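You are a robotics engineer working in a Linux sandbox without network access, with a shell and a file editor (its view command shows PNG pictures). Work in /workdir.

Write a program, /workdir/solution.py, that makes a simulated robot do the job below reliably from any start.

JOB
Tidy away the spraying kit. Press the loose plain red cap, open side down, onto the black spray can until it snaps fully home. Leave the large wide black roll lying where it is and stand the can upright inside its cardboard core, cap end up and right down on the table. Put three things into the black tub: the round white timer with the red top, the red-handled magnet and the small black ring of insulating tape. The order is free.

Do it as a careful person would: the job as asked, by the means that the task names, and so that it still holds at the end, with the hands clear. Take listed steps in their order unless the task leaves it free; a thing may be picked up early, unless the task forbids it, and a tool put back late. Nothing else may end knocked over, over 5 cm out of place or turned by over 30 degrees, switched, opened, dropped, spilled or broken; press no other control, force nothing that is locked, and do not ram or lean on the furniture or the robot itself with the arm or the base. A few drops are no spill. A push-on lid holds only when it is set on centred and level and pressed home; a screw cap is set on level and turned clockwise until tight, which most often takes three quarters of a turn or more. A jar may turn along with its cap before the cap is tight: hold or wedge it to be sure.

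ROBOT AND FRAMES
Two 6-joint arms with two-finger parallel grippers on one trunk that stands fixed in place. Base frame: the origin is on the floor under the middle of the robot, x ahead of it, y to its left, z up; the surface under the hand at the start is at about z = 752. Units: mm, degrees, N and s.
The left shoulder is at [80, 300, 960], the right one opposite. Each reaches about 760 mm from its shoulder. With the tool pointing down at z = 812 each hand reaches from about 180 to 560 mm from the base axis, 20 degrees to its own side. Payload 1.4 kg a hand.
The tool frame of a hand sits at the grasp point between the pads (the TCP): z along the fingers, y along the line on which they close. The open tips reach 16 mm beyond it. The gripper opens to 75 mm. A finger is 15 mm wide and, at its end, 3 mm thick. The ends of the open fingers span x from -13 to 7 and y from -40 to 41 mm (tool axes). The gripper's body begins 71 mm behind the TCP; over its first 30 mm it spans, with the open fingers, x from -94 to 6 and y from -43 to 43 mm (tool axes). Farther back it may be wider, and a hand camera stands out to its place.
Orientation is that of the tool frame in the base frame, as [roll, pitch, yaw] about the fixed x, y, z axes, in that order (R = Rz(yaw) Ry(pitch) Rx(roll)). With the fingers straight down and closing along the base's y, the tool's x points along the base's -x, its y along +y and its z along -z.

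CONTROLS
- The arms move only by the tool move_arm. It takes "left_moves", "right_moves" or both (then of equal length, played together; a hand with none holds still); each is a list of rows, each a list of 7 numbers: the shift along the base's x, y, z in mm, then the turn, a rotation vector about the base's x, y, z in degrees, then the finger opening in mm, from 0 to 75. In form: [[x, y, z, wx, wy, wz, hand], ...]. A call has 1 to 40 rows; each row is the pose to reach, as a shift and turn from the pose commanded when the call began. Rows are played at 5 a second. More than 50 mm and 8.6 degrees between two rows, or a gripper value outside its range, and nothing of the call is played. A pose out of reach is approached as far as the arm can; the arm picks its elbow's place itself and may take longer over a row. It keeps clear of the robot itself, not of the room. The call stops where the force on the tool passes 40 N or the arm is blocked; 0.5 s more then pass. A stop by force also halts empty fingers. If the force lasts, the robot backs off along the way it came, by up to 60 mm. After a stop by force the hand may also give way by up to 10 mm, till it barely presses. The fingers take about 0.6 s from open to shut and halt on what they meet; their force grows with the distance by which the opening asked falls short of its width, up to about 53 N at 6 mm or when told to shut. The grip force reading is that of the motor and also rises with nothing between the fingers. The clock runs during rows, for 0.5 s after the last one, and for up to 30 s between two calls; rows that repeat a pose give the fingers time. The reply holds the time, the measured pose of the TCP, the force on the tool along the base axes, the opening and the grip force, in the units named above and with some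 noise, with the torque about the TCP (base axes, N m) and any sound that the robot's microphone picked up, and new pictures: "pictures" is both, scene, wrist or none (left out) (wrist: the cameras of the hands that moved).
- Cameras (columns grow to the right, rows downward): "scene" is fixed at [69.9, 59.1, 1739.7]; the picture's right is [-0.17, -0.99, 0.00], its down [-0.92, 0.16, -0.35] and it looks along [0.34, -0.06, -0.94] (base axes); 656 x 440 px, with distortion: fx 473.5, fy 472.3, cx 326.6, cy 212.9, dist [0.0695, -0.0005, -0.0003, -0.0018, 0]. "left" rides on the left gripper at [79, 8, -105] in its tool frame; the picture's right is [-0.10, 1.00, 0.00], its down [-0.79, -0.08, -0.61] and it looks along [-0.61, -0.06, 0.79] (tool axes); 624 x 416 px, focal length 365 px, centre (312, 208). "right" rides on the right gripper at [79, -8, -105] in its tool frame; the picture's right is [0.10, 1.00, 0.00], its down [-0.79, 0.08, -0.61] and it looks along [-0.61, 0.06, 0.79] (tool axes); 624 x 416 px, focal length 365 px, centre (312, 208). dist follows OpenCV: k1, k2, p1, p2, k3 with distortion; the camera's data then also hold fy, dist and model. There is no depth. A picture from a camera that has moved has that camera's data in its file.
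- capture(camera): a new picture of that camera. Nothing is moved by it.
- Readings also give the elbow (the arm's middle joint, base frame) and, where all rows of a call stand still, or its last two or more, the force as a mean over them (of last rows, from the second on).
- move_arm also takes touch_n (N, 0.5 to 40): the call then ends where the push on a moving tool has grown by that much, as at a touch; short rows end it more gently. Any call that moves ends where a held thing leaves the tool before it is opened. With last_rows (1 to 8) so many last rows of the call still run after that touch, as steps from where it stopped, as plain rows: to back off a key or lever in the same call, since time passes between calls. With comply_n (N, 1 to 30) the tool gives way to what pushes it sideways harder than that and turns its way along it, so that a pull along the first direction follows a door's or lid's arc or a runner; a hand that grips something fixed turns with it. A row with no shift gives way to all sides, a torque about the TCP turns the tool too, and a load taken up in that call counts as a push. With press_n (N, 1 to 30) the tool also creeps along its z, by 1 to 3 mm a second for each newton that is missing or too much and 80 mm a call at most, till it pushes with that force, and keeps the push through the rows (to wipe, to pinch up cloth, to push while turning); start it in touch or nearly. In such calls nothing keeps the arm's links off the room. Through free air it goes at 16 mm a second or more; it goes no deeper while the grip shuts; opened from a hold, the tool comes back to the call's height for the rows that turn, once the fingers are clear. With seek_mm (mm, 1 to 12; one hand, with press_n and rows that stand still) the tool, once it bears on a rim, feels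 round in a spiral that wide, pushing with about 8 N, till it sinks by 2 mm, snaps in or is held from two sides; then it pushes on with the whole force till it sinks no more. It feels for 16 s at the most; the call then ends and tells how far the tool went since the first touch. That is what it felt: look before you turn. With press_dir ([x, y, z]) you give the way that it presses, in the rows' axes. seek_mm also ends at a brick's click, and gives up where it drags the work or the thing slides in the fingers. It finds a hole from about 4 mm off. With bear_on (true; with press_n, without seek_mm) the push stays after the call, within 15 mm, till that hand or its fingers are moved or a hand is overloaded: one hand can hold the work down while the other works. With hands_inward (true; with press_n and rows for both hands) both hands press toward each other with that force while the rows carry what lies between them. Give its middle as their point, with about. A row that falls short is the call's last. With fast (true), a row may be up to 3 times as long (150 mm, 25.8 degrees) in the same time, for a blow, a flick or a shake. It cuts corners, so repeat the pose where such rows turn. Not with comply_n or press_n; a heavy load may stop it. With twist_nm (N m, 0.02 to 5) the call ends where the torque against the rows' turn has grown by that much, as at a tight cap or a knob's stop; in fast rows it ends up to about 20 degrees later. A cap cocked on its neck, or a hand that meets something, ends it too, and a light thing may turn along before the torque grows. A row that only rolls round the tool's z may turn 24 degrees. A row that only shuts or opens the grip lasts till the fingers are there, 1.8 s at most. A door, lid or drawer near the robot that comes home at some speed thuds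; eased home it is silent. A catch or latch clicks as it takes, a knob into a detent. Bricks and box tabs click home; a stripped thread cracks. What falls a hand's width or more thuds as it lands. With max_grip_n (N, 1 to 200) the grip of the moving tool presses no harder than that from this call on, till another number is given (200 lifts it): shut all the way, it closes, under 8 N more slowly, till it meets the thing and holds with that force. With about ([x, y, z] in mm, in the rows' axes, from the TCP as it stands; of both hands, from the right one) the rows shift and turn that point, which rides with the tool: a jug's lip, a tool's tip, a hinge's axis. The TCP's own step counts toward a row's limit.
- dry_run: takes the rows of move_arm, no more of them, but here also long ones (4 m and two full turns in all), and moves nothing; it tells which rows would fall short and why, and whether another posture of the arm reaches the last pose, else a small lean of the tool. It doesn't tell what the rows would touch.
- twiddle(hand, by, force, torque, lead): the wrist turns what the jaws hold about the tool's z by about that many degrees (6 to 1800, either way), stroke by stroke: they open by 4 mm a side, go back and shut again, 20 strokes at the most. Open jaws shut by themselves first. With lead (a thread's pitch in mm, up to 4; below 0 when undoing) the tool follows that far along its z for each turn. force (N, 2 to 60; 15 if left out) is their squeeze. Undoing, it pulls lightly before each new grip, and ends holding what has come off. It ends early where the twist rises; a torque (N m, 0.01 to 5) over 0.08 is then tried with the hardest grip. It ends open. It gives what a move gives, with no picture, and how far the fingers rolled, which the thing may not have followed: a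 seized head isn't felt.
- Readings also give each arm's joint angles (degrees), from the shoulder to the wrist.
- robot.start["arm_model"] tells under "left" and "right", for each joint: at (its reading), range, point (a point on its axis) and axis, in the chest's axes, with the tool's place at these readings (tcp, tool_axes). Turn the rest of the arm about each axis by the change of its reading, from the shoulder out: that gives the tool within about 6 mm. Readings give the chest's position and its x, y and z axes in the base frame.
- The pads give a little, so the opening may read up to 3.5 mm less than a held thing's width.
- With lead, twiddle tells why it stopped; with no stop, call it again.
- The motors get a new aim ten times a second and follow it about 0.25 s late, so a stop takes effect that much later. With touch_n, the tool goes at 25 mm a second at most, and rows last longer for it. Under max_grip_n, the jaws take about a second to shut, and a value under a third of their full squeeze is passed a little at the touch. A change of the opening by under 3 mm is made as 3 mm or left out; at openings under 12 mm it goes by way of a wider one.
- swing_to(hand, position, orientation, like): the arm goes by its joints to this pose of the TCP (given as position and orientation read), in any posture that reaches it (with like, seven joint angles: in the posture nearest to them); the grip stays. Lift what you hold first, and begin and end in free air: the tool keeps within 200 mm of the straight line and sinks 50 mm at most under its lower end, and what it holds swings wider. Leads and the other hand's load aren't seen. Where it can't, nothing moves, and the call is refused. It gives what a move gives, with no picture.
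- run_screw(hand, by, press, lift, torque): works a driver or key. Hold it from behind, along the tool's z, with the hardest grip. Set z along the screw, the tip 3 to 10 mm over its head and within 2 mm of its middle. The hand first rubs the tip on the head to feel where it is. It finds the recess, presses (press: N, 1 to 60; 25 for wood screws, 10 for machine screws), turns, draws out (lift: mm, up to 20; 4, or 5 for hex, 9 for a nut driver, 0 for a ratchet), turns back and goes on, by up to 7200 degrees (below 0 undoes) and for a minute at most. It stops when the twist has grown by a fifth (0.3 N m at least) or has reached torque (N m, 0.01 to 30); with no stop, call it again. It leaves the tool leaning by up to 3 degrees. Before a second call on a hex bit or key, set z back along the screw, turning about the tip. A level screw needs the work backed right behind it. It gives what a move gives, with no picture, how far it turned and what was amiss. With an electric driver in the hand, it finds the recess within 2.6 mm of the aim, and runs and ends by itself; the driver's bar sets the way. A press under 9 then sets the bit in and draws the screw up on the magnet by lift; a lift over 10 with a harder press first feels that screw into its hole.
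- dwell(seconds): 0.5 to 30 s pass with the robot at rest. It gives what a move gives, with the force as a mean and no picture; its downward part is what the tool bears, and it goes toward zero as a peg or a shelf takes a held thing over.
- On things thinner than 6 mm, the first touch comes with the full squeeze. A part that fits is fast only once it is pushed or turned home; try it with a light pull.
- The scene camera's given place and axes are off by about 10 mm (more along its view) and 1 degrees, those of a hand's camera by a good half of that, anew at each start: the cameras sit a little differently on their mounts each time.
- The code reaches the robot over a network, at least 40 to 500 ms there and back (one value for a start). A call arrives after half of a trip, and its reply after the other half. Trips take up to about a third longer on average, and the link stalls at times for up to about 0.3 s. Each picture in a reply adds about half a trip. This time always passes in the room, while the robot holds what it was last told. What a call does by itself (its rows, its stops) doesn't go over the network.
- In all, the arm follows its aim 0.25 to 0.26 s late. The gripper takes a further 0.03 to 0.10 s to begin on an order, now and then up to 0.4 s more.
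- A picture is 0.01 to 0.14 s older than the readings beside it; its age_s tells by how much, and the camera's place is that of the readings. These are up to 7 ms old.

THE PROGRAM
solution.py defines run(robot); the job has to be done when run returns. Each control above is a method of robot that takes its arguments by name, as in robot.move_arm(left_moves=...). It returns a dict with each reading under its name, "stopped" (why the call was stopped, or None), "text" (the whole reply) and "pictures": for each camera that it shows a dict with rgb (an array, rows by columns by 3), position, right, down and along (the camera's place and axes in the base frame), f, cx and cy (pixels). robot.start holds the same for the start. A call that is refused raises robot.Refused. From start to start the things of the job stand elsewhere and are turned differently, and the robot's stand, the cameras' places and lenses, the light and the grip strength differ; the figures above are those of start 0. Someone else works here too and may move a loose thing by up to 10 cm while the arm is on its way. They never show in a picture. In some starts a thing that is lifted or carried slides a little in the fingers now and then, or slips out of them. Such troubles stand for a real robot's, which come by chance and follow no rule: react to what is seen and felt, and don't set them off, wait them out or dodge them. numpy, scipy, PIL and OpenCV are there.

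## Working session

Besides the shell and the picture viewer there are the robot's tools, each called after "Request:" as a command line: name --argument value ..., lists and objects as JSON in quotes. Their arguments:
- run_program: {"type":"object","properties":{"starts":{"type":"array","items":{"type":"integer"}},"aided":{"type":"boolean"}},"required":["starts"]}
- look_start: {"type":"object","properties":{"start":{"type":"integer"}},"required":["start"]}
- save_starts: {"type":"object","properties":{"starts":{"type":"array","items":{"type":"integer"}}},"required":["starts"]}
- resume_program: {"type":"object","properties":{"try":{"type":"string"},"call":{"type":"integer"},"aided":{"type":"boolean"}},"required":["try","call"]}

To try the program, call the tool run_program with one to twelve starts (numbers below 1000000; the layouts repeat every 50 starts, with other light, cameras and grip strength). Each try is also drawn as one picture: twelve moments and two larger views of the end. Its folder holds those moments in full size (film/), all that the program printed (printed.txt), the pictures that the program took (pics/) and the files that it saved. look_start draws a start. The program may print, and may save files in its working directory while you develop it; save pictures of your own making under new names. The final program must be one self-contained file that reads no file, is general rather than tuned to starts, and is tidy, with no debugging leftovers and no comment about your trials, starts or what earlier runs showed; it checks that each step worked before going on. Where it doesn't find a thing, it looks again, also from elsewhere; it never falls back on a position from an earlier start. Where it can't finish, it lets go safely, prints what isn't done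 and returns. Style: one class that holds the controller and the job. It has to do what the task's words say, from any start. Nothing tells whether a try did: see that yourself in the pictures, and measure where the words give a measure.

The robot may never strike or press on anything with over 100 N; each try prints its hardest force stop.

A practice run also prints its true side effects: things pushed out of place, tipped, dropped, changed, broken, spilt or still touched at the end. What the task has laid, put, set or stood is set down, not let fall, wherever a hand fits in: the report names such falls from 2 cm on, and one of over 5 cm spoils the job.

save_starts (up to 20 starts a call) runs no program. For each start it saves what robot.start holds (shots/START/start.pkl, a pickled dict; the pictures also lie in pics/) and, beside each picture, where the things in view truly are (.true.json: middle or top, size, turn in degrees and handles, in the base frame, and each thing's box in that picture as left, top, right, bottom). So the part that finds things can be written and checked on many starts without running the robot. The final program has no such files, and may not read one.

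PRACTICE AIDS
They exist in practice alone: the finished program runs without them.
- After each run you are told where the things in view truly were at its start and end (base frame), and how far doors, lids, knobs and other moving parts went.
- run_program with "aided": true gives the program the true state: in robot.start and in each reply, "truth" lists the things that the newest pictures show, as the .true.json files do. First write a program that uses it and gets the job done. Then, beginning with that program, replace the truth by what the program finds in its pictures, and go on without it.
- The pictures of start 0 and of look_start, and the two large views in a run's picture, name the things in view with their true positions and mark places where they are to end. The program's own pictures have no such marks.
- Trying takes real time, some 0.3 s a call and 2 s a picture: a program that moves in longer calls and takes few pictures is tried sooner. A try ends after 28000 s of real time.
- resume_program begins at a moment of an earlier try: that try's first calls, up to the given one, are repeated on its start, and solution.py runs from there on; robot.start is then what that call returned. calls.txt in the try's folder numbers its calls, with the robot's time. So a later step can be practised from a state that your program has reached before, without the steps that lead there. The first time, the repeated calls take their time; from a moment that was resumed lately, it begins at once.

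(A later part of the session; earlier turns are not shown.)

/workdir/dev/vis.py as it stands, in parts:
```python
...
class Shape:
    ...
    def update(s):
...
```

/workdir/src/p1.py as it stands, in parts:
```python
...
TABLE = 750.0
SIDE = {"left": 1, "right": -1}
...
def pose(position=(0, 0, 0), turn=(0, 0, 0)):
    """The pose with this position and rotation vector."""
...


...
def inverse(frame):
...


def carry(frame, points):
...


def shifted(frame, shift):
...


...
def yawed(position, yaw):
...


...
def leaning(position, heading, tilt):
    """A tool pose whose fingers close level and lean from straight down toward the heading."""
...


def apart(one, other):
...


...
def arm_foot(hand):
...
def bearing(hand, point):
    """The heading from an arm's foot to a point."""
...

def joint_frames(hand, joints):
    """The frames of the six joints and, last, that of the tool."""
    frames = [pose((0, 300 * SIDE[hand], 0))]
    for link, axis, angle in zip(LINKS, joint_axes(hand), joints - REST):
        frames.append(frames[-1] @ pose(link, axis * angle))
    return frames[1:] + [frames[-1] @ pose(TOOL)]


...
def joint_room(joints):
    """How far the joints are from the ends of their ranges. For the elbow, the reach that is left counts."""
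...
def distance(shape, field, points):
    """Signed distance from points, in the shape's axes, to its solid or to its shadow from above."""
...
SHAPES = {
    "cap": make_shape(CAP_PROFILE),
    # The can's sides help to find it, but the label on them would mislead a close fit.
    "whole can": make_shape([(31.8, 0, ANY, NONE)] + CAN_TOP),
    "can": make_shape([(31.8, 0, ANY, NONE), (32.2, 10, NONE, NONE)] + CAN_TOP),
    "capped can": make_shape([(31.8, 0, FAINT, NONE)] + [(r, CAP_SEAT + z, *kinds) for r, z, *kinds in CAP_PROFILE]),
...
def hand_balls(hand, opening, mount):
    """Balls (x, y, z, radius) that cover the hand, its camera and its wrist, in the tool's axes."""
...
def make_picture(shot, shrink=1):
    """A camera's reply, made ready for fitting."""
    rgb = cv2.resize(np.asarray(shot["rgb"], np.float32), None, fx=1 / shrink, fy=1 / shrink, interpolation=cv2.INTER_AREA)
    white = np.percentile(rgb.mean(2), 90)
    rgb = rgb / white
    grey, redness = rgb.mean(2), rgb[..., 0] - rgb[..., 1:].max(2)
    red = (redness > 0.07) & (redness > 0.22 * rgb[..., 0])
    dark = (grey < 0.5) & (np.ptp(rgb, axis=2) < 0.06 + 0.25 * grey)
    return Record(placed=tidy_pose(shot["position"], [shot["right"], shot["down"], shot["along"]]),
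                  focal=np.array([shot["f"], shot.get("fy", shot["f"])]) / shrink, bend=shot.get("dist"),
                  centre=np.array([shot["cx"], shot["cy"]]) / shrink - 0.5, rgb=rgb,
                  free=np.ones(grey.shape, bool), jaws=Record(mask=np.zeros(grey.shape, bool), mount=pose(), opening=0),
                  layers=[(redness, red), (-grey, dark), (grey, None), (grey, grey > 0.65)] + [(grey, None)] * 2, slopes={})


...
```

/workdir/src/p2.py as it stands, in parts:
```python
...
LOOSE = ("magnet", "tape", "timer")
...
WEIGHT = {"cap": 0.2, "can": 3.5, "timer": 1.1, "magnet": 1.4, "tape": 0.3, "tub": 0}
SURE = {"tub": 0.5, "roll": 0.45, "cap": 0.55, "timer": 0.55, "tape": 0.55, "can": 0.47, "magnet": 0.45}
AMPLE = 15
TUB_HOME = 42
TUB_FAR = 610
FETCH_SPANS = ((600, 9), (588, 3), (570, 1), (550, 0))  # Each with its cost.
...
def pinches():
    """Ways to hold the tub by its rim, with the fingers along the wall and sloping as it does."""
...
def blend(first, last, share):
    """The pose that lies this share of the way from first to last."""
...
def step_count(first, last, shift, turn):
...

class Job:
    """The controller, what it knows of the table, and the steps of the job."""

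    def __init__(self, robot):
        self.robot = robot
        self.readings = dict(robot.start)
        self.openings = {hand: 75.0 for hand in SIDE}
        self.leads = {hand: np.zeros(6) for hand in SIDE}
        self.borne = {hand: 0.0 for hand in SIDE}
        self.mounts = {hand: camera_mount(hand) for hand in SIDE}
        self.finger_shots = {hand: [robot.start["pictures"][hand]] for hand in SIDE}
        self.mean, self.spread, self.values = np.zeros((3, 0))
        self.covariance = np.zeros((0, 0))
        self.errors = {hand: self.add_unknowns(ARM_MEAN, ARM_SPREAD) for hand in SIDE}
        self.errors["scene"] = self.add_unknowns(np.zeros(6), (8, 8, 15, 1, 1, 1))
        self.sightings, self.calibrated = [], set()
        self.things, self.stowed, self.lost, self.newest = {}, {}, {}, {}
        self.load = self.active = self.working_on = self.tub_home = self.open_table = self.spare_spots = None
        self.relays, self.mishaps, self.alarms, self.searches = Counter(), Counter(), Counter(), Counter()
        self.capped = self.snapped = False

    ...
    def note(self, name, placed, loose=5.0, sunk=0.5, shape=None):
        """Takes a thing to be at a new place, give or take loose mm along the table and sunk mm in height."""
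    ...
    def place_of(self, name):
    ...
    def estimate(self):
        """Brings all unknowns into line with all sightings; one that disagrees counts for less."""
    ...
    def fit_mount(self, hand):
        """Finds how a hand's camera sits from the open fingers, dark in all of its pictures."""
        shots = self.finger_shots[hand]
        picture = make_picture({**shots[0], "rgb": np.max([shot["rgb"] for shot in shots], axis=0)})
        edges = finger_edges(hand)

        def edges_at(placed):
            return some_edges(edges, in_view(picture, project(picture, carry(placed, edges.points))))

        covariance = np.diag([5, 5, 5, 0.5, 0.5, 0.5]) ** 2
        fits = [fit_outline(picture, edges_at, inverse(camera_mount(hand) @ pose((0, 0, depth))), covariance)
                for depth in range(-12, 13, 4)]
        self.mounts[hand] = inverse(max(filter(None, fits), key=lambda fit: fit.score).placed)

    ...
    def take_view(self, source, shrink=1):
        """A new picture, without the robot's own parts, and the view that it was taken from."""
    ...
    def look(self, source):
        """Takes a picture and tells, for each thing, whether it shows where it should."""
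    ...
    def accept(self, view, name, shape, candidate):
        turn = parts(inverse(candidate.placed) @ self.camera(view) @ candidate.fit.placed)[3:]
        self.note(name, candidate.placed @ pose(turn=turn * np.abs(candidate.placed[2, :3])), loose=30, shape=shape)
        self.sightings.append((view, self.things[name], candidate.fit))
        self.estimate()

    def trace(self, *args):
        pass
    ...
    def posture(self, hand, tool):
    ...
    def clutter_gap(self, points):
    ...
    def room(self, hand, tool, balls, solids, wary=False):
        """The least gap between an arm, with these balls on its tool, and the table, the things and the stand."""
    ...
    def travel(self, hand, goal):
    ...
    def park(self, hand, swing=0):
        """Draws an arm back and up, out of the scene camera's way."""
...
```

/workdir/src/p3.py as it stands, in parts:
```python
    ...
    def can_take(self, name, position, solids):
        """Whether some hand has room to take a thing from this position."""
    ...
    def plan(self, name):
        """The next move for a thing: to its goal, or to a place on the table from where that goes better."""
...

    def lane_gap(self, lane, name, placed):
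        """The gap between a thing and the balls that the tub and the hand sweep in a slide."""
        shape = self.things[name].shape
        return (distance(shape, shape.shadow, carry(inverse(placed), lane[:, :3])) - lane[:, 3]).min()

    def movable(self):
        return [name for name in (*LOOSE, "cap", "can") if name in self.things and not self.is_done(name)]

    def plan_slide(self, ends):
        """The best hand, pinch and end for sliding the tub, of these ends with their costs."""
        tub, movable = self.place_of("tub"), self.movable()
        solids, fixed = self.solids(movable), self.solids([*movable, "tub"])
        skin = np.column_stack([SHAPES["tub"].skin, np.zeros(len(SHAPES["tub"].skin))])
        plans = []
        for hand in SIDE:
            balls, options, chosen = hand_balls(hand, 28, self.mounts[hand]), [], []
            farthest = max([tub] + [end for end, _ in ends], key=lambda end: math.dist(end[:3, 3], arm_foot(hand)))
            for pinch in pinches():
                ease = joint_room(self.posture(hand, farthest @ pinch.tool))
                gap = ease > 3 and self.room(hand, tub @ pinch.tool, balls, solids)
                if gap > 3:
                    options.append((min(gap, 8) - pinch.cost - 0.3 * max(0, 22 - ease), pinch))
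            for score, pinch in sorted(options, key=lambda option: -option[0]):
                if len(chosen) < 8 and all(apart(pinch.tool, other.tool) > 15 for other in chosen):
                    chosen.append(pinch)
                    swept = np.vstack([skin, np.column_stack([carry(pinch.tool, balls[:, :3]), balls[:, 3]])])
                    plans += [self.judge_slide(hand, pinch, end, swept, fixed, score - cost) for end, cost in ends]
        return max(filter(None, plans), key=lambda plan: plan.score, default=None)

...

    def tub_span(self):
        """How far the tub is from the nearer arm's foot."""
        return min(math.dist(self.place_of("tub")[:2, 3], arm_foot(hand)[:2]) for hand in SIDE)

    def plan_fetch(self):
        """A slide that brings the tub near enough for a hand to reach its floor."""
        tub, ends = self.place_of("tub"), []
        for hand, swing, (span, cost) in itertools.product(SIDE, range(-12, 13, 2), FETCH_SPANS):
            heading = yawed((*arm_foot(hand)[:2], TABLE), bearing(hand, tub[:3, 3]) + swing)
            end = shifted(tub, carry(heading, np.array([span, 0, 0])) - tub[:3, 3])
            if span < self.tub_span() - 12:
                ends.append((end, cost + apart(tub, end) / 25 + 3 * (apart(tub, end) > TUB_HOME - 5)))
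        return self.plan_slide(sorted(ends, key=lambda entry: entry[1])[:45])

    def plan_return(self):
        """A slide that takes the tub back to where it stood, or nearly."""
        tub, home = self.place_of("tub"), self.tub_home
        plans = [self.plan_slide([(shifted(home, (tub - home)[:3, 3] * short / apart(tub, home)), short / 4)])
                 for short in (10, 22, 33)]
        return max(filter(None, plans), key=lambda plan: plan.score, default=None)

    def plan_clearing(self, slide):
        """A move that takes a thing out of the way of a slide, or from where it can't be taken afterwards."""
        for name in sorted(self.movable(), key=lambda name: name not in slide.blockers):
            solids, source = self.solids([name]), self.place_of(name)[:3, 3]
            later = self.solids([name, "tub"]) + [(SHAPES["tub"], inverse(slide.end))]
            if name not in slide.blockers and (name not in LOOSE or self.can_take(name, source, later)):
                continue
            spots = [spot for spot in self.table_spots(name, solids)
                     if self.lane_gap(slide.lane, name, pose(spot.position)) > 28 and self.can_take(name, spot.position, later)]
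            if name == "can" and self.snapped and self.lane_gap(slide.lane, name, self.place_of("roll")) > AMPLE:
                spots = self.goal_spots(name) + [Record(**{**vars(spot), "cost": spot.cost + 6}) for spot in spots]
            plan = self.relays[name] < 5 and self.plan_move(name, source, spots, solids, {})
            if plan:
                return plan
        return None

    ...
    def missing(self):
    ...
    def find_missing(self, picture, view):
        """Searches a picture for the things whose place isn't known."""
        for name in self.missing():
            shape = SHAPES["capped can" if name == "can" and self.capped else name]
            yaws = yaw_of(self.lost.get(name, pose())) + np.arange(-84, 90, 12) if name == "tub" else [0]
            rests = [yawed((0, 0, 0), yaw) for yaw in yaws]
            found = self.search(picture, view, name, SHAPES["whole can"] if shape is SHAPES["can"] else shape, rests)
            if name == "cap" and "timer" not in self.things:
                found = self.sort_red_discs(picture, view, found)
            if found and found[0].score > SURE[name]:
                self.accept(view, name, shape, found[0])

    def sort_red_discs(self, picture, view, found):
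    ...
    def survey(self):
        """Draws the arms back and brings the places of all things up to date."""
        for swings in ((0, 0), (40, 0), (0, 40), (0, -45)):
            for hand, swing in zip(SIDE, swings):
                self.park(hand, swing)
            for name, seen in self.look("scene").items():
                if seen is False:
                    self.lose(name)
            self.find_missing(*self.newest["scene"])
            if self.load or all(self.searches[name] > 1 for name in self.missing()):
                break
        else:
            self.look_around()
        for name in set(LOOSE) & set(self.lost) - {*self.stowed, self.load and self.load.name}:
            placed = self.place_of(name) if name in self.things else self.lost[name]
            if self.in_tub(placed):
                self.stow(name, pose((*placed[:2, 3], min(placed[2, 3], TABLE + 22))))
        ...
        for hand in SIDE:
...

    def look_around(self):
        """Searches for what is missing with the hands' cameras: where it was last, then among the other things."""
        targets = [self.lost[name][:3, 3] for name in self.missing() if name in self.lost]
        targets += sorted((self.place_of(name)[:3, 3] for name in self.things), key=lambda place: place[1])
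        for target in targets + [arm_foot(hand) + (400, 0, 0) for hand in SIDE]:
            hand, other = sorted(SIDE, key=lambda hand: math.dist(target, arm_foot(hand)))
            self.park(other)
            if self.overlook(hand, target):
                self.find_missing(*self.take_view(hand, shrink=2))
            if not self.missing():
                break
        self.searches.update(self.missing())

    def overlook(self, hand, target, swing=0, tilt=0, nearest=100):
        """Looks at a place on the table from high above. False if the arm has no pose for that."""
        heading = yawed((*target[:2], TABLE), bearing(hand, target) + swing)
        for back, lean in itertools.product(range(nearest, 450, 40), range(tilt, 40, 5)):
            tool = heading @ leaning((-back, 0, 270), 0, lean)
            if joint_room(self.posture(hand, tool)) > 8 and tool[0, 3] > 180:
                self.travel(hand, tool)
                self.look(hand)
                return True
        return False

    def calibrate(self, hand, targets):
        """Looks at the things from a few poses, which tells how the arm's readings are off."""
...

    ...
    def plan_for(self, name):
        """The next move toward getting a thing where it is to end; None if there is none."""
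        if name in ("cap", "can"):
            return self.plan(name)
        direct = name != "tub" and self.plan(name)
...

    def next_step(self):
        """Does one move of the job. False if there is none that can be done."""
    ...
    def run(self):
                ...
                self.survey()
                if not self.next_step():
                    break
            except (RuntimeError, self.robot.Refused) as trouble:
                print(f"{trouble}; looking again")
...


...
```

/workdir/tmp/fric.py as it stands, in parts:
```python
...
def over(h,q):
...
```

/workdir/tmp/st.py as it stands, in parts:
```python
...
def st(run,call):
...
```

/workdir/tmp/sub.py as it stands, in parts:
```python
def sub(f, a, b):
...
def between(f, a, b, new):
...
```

View /workdir/tmp/m.png

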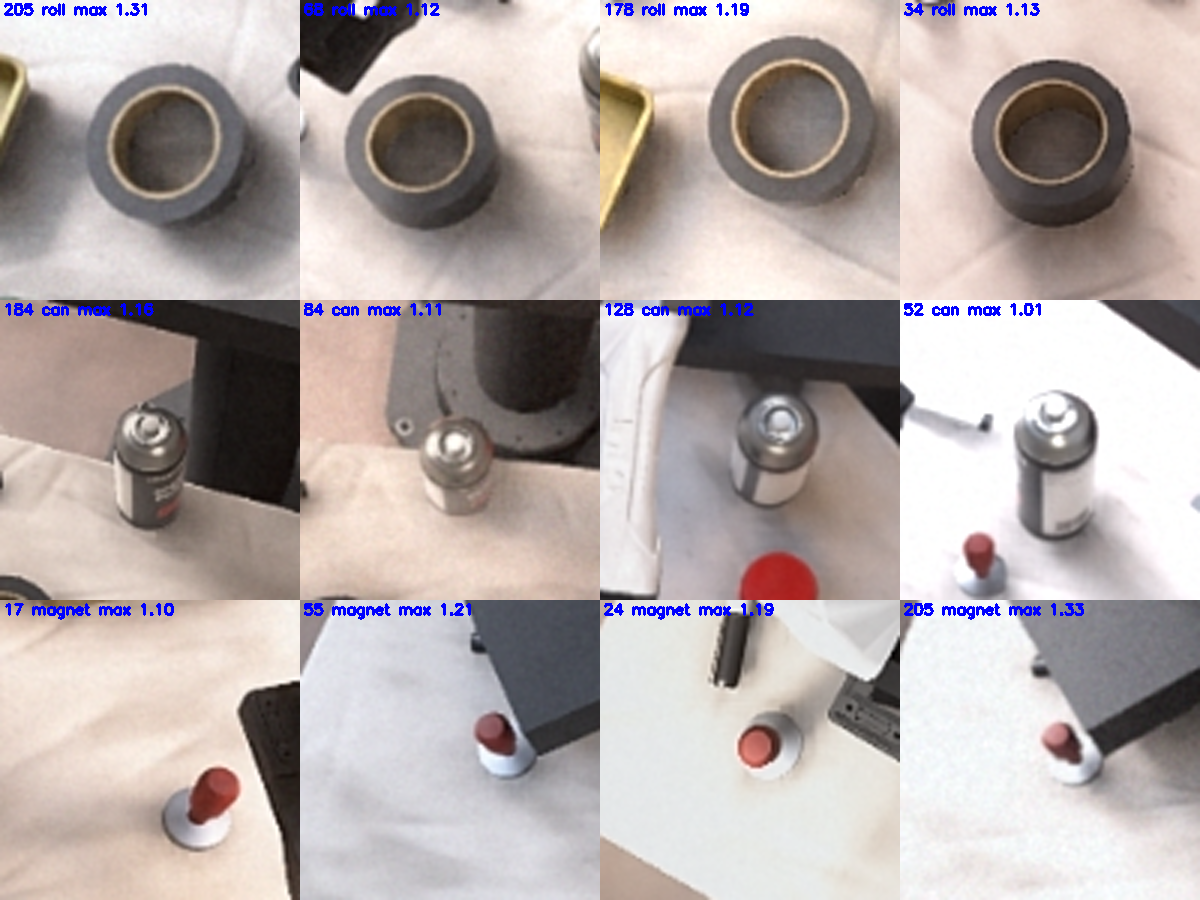

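```bash
cd /workdir && cat > tmp/e19.py <<'EOF'
import sys; sys.path.insert(0,'/workdir/tmp')
from sub import *
sub('p1.py','''    dark = (grey < 0.5) & (np.ptp(rgb, axis=2) < 0.06 + 0.25 * grey)
''','''    nearby = cv2.dilate(cv2.blur(grey, (5, 5)), np.ones((35, 35)))  # Under a bright light, black has a sheen.
    dark = (grey < np.maximum(0.5, 0.62 * nearby)) & (np.ptp(rgb, axis=2) < 0.06 + 0.25 * grey)
''')
sub('p2.py','"can": 0.47, "magnet": 0.45}','"can": 0.47, "magnet": 0.49}')
sub('p2.py','''        self.things, self.stowed, self.lost, self.newest = {}, {}, {}, {}
''','''        self.things, self.stowed, self.lost, self.hunches, self.newest = {}, {}, {}, {}, {}
''')
sub('p2.py','''        self.sightings.append((view, self.things[name], candidate.fit))
        self.estimate()
''','''        self.sightings.append((view, self.things[name], candidate.fit))
        self.searches[name] = 0
        self.estimate()
''')
sub('p3.py','''            if found and found[0].score > SURE[name]:
                self.accept(view, name, shape, found[0])
''','''            if found and found[0].score > SURE[name] - 0.04 * min(2, self.searches[name]):
                self.accept(view, name, shape, found[0])
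            elif view.source == "scene":
                self.hunches[name] = [candidate.placed for candidate in found[:3]]
''')
between('p3.py','        else:\n            self.look_around()','        for name in set(LOOSE)','''        else:
            self.look_around()
        self.searches.update(self.missing())
''')
between('p3.py','    def look_around(','    def calibrate(','''    def look_around(self):
        """Searches with the hands' cameras for what is missing: where it was last, where it may be, then all over."""
        places = [(name, self.lost[name]) for name in self.lost]
        places += [(name, placed) for name, hunches in self.hunches.items() for placed in hunches]
        places += sorted(((None, self.place_of(name)) for name in self.things), key=lambda entry: entry[1][1, 3])
        for name, placed in places + [(None, pose(arm_foot(hand) + (400, 0, 0))) for hand in SIDE]:
            if name in self.missing() or not name and self.missing():
                hand, other = sorted(SIDE, key=lambda hand: math.dist(placed[:3, 3], arm_foot(hand)))
                self.park(other)
                if self.overlook(hand, placed[:3, 3]):
                    self.find_missing(*self.take_view(hand, shrink=2))

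    def overlook(self, hand, target, swing=0, tilt=0, nearest=100):
        """Looks at a place on the table from high above. False if the arm has no pose for that."""
        heading = yawed((*target[:2], TABLE), bearing(hand, target) + swing)
        farthest = math.dist(target[:2], arm_foot(hand)[:2]) - 195
        for back, lean in itertools.product(range(nearest, 450, 40), range(tilt, 40, 5)):
            tool = heading @ leaning((-min(back, farthest), 0, 270), 0, lean)
            if joint_room(self.posture(hand, tool)) > 8 and (tool[0, 3] > 180 or SIDE[hand] * tool[1, 3] > 300):
                self.travel(hand, tool)
                self.look(hand)
                return True
        return False

''')
between('p3.py','    def plan_slide(','    def tub_span(','''    def is_stuck(self, name):
        return not self.can_take(name, self.place_of(name)[:3, 3], self.solids([name]))

    def plan_slide(self, ends, homeward=False):
        """The best hand, pinch and end for sliding the tub, of these ends with their costs."""
        tub, movable = self.place_of("tub"), self.movable()
        solids, fixed = self.solids(movable), self.solids([*movable, "tub"])
        skin = np.column_stack([SHAPES["tub"].skin, np.zeros(len(SHAPES["tub"].skin))])
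        plans, stuck = [], set(filter(self.is_stuck, movable))
        for hand in SIDE if ends else ():
            balls, options, chosen = hand_balls(hand, 28, self.mounts[hand]), [], []
            farthest = max([tub] + [end for end, _ in ends], key=lambda end: math.dist(end[:3, 3], arm_foot(hand)))
            for pinch in pinches():
                ease = joint_room(self.posture(hand, farthest @ pinch.tool))
                gap = ease > 3 and self.room(hand, tub @ pinch.tool, balls, solids)
                if gap > 3:
                    options.append((min(gap, 8) - pinch.cost - 0.3 * max(0, 22 - ease), pinch))
            for score, pinch in sorted(options, key=lambda option: -option[0]):
                if len(chosen) < 8 and all(apart(pinch.tool, other.tool) > 15 for other in chosen):
                    chosen.append(pinch)
                    swept = np.vstack([skin, np.column_stack([carry(pinch.tool, balls[:, :3]), balls[:, 3]])])
                    plans += [self.judge_slide(hand, pinch, end, swept, fixed, score - cost, homeward) for end, cost in ends]
        return best_of(plan for plan in plans if plan and stuck.isdisjoint(plan.blockers))

    def judge_slide(self, hand, pinch, end, swept, fixed, score, homeward):
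        """Rates one way of sliding the tub; None if it is out of reach or something is in the way for good.

        Nothing may get much nearer than it is at the outset, or than it was at the tub's own place.
        """
        tub, skin = self.place_of("tub"), len(SHAPES["tub"].skin)
        frames = [blend(tub, end, share) for share in np.linspace(0, 1, step_count(tub, end, 20, 5) + 1)]
        if min(joint_room(self.posture(hand, frame @ pinch.tool)) for frame in frames) < 3:
            return None
        lane = np.array([np.column_stack([carry(frame, swept[:, :3]), swept[:, 3]]) for frame in frames])
        gaps = [self.clutter_gap(lane.reshape(-1, 4)).reshape(len(frames), -1) + 8]
        gaps += [distance(shape, shape.shadow, carry(to_shape, lane[..., :3])) for shape, to_shape in fixed]
        gaps = np.minimum((np.array(gaps) - swept[:, 3]).min(2), AMPLE)
        squeeze = (np.minimum(gaps[:, 0], gaps[:, -1] if homeward else AMPLE) - gaps.min(1)).max()
        if squeeze > 7:
            return None
        near = {name: self.lane_gaps(lane, name, self.place_of(name)) for name in self.movable()}
        blockers = [name for name, gaps in near.items()
                    if gaps[:, skin:].min() < AMPLE or gaps.min() < min(AMPLE, gaps[0, :skin].min() - 2)]
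        return Record(name="tub", hand=hand, grasp=pinch, end=end, lane=lane, blockers=blockers,
                      score=score - 0.5 * squeeze - 3 * len(blockers))

''')
between('p3.py','    def lane_gap(','    def movable(','''    def lane_gaps(self, lane, name, placed):
        """The gaps between a thing and the balls that the tub and the hand sweep in a slide."""
        shape = self.things[name].shape
        return distance(shape, shape.shadow, carry(inverse(placed), lane[..., :3])) - lane[..., 3]

''')
between('p3.py','    def tub_span(','    def plan_clearing(','''    def plan_fetch(self):
        """A slide that brings the tub near enough for a hand to reach its floor."""
        tub, ends = self.place_of("tub"), []
        for hand, swing, (span, cost) in itertools.product(SIDE, range(-12, 13, 2), FETCH_SPANS):
            heading = yawed((*arm_foot(hand)[:2], TABLE), bearing(hand, tub[:3, 3]) + swing)
            end = shifted(tub, carry(heading, np.array([span, 0, 0])) - tub[:3, 3])
            if span < span_to(tub) - 12:
                ends.append((end, cost + apart(tub, end) / 25 + 3 * (apart(tub, end) > TUB_HOME - 5)))
        return self.plan_slide(sorted(ends, key=lambda entry: entry[1])[:45])

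    def plan_shift(self, name):
        """A slide that takes the tub away from a thing that can't be taken beside it."""
        tub, source, solids = self.place_of("tub"), self.place_of(name)[:3, 3], self.solids([name, "tub"])
        if not self.is_stuck(name) or not self.can_take(name, source, solids):
            return None
        ends = [shifted(tub, yawed((0, 0, 0), heading)[:3, 0] * length)
                for length, heading in itertools.product((30, 55, 85), range(0, 360, 30))]
        return self.plan_slide([(end, apart(tub, end) / 25 + max(0, span_to(end) - 580) / 6) for end in ends
                                if self.can_take(name, source, solids + [(SHAPES["tub"], inverse(end))])])

    def plan_return(self):
        """A slide that takes the tub back to where it stood, or nearly."""
        tub, home = self.place_of("tub"), self.tub_home
        ends = [(shifted(home, (tub - home)[:3, 3] * short / apart(tub, home)), short / 4) for short in (10, 22, 33)]
        return best_of(self.plan_slide([end], homeward=True) for end in ends)

''')
sub('p3.py','''                     if self.lane_gap(slide.lane, name, pose(spot.position)) > 28 and self.can_take(name, spot.position, later)]
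            if name == "can" and self.snapped and self.lane_gap(slide.lane, name, self.place_of("roll")) > AMPLE:
''','''                     if self.lane_gaps(slide.lane, name, pose(spot.position)).min() > 28
                     and self.can_take(name, spot.position, later)]
            if (name == "can" and self.snapped and "roll" in self.things
                    and self.lane_gaps(slide.lane, name, self.place_of("roll")).min() > AMPLE):
''')
between('p3.py','        if name in ("cap", "can"):\n            return self.plan(name)','    def next_step(','''        direct, slide = name != "tub" and self.plan(name), None
        if name == "tub":
            slide = self.plan_return()
        elif "tub" in self.things and self.relays["tub"] < 6:
            if name in LOOSE and span_to(self.place_of("tub")) > TUB_FAR:
                slide = self.plan_fetch()
            if not slide and (not direct or direct.score < -8):
                slide = self.plan_shift(name) or name in LOOSE and self.plan_fetch()
        return slide and (self.plan_clearing(slide) or not slide.blockers and slide) or direct

''')
sub('p1.py','''def joint_frames(hand, joints):
''','''def span_to(placed):
    """How far a pose is from the nearer arm's foot."""
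    return min(math.dist(placed[:2, 3], arm_foot(hand)[:2]) for hand in SIDE)


def joint_frames(hand, joints):
''')
sub('p2.py','''class Job:
''','''def best_of(options):
    return max(filter(None, options), key=lambda option: option.score, default=None)


class Job:
''')
sub('p2.py','inverse(max(filter(None, fits), key=lambda fit: fit.score).placed)','inverse(best_of(fits).placed)')
sub('p3.py','''                if not self.next_step():
                    break
''','''                if not self.next_step() and all(self.searches[name] > 2 for name in self.missing()):
                    break
''')
EOF
python tmp/e19.py && ./build.sh src/dbg.py && export OPENBLAS_NUM_THREADS=1 && cat > tmp/t_30.py <<'EOF'
import sys; sys.path.insert(0,'/workdir/tmp')
from replay import *
J=st('015_start30',234); J.hunches={}; J.say=print
t=time.time(); p=J.plan_for('timer'); print(time.time()-t); J.trace('slide' if p.name=='tub' else 'plan',p); print(p.blockers)
J.note('tub',p.end); p=J.plan_for('timer'); J.trace('slide' if p.name=='tub' else 'plan',p)
EOF
python tmp/t_30.py; python tmp/t_find.py "[205,28,68,178,34,124,85,134,0,10,71,55,18,51,30,72]"
```

```text
8.135404825210571
SLIDE left tilt 21 at [-87.6 -37.9  87. ] from [561.5  75.3] to [535.6  90.3] score 5.6
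[]
PLAN timer left tilt 30 at [ 1.2  0.  48. ] w 62 from [643. 177. 750.] hd -12 gap 10 -> tub [-31.  -1.  22.] hd -33 gap 13 score 5.6
tub visible 12 low: 30:0.62 72:0.62 34:0.64 124:0.73 71:0.73 0:0.75 85:0.76 51:0.76 68:0.80 | median 0.76 | bad: 10:0.60 0:0.59 71:0.58 55:0.50 134:0.42 178:0.41 205:0.40 | WRONG [55]
roll visible 9 low: 28:0.54 68:0.56 205:0.62 34:0.66 85:0.68 134:0.70 178:0.75 18:0.78 55:0.80 | median 0.68 | bad: 28:0.44 205:0.39 18:0.36 34:0.35 68:0.34 134:0.34 55:0.34 | WRONG []
cap visible 14 low: 34:0.81 205:0.84 28:0.84 68:0.85 0:0.85 72:0.85 71:0.86 124:0.87 30:0.87 | median 0.86 | bad: 18:0.86 34:0.84 28:0.83 134:0.83 55:0.81 68:0.79 124:0.75 | WRONG []
timer visible 15 low: 205:0.84 34:0.85 72:0.85 28:0.86 124:0.86 68:0.87 51:0.87 85:0.88 71:0.88 | median 0.88 | bad: 178:0.59 10:0.45 51:0.40 72:0.39 205:0.38 68:0.38 28:0.35 | WRONG []
tape visible 16 low: 205:0.74 28:0.75 68:0.75 124:0.76 71:0.76 34:0.78 72:0.78 10:0.80 55:0.80 | median 0.80 | bad: 18:0.49 85:0.46 71:0.46 51:0.46 30:0.44 72:0.43 34:0.42 | WRONG []
can visible 13 low: 134:0.52 0:0.53 28:0.56 34:0.56 18:0.61 51:0.62 124:0.63 10:0.64 68:0.65 | median 0.63 | bad: 10:0.38 55:0.38 205:0.36 28:0.34 85:0.34 178:0.31 0:0.31 | WRONG []
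magnet visible 8 low: 28:0.44NO 55:0.53 34:0.54 205:0.58 178:0.62 10:0.73 30:0.74 71:0.78 | median 0.60 | bad: 205:0.47 28:0.43 178:0.39 18:0.37 51:0.37 72:0.37 68:0.36 | WRONG []
```

```bash
cd /workdir; ls; cat build.sh; wc -l src/*.py
```

```text
build.sh
dev
pics
runs
shots
sol_013.py
sol_014.py
sol_015.py
solution.py
src
src_012
src_014
start0
tmp
#!/bin/bash
# build.sh [extra files]: concatenates the parts into solution.py
cd /workdir; cat src/p1.py src/p2.py src/p3.py "$@" > solution.py; python -c "import solution"
    93 src/dbg.py
   617 src/p1.py
   509 src/p2.py
   611 src/p3.py
    30 src/x_servo.py
  1860 total
```

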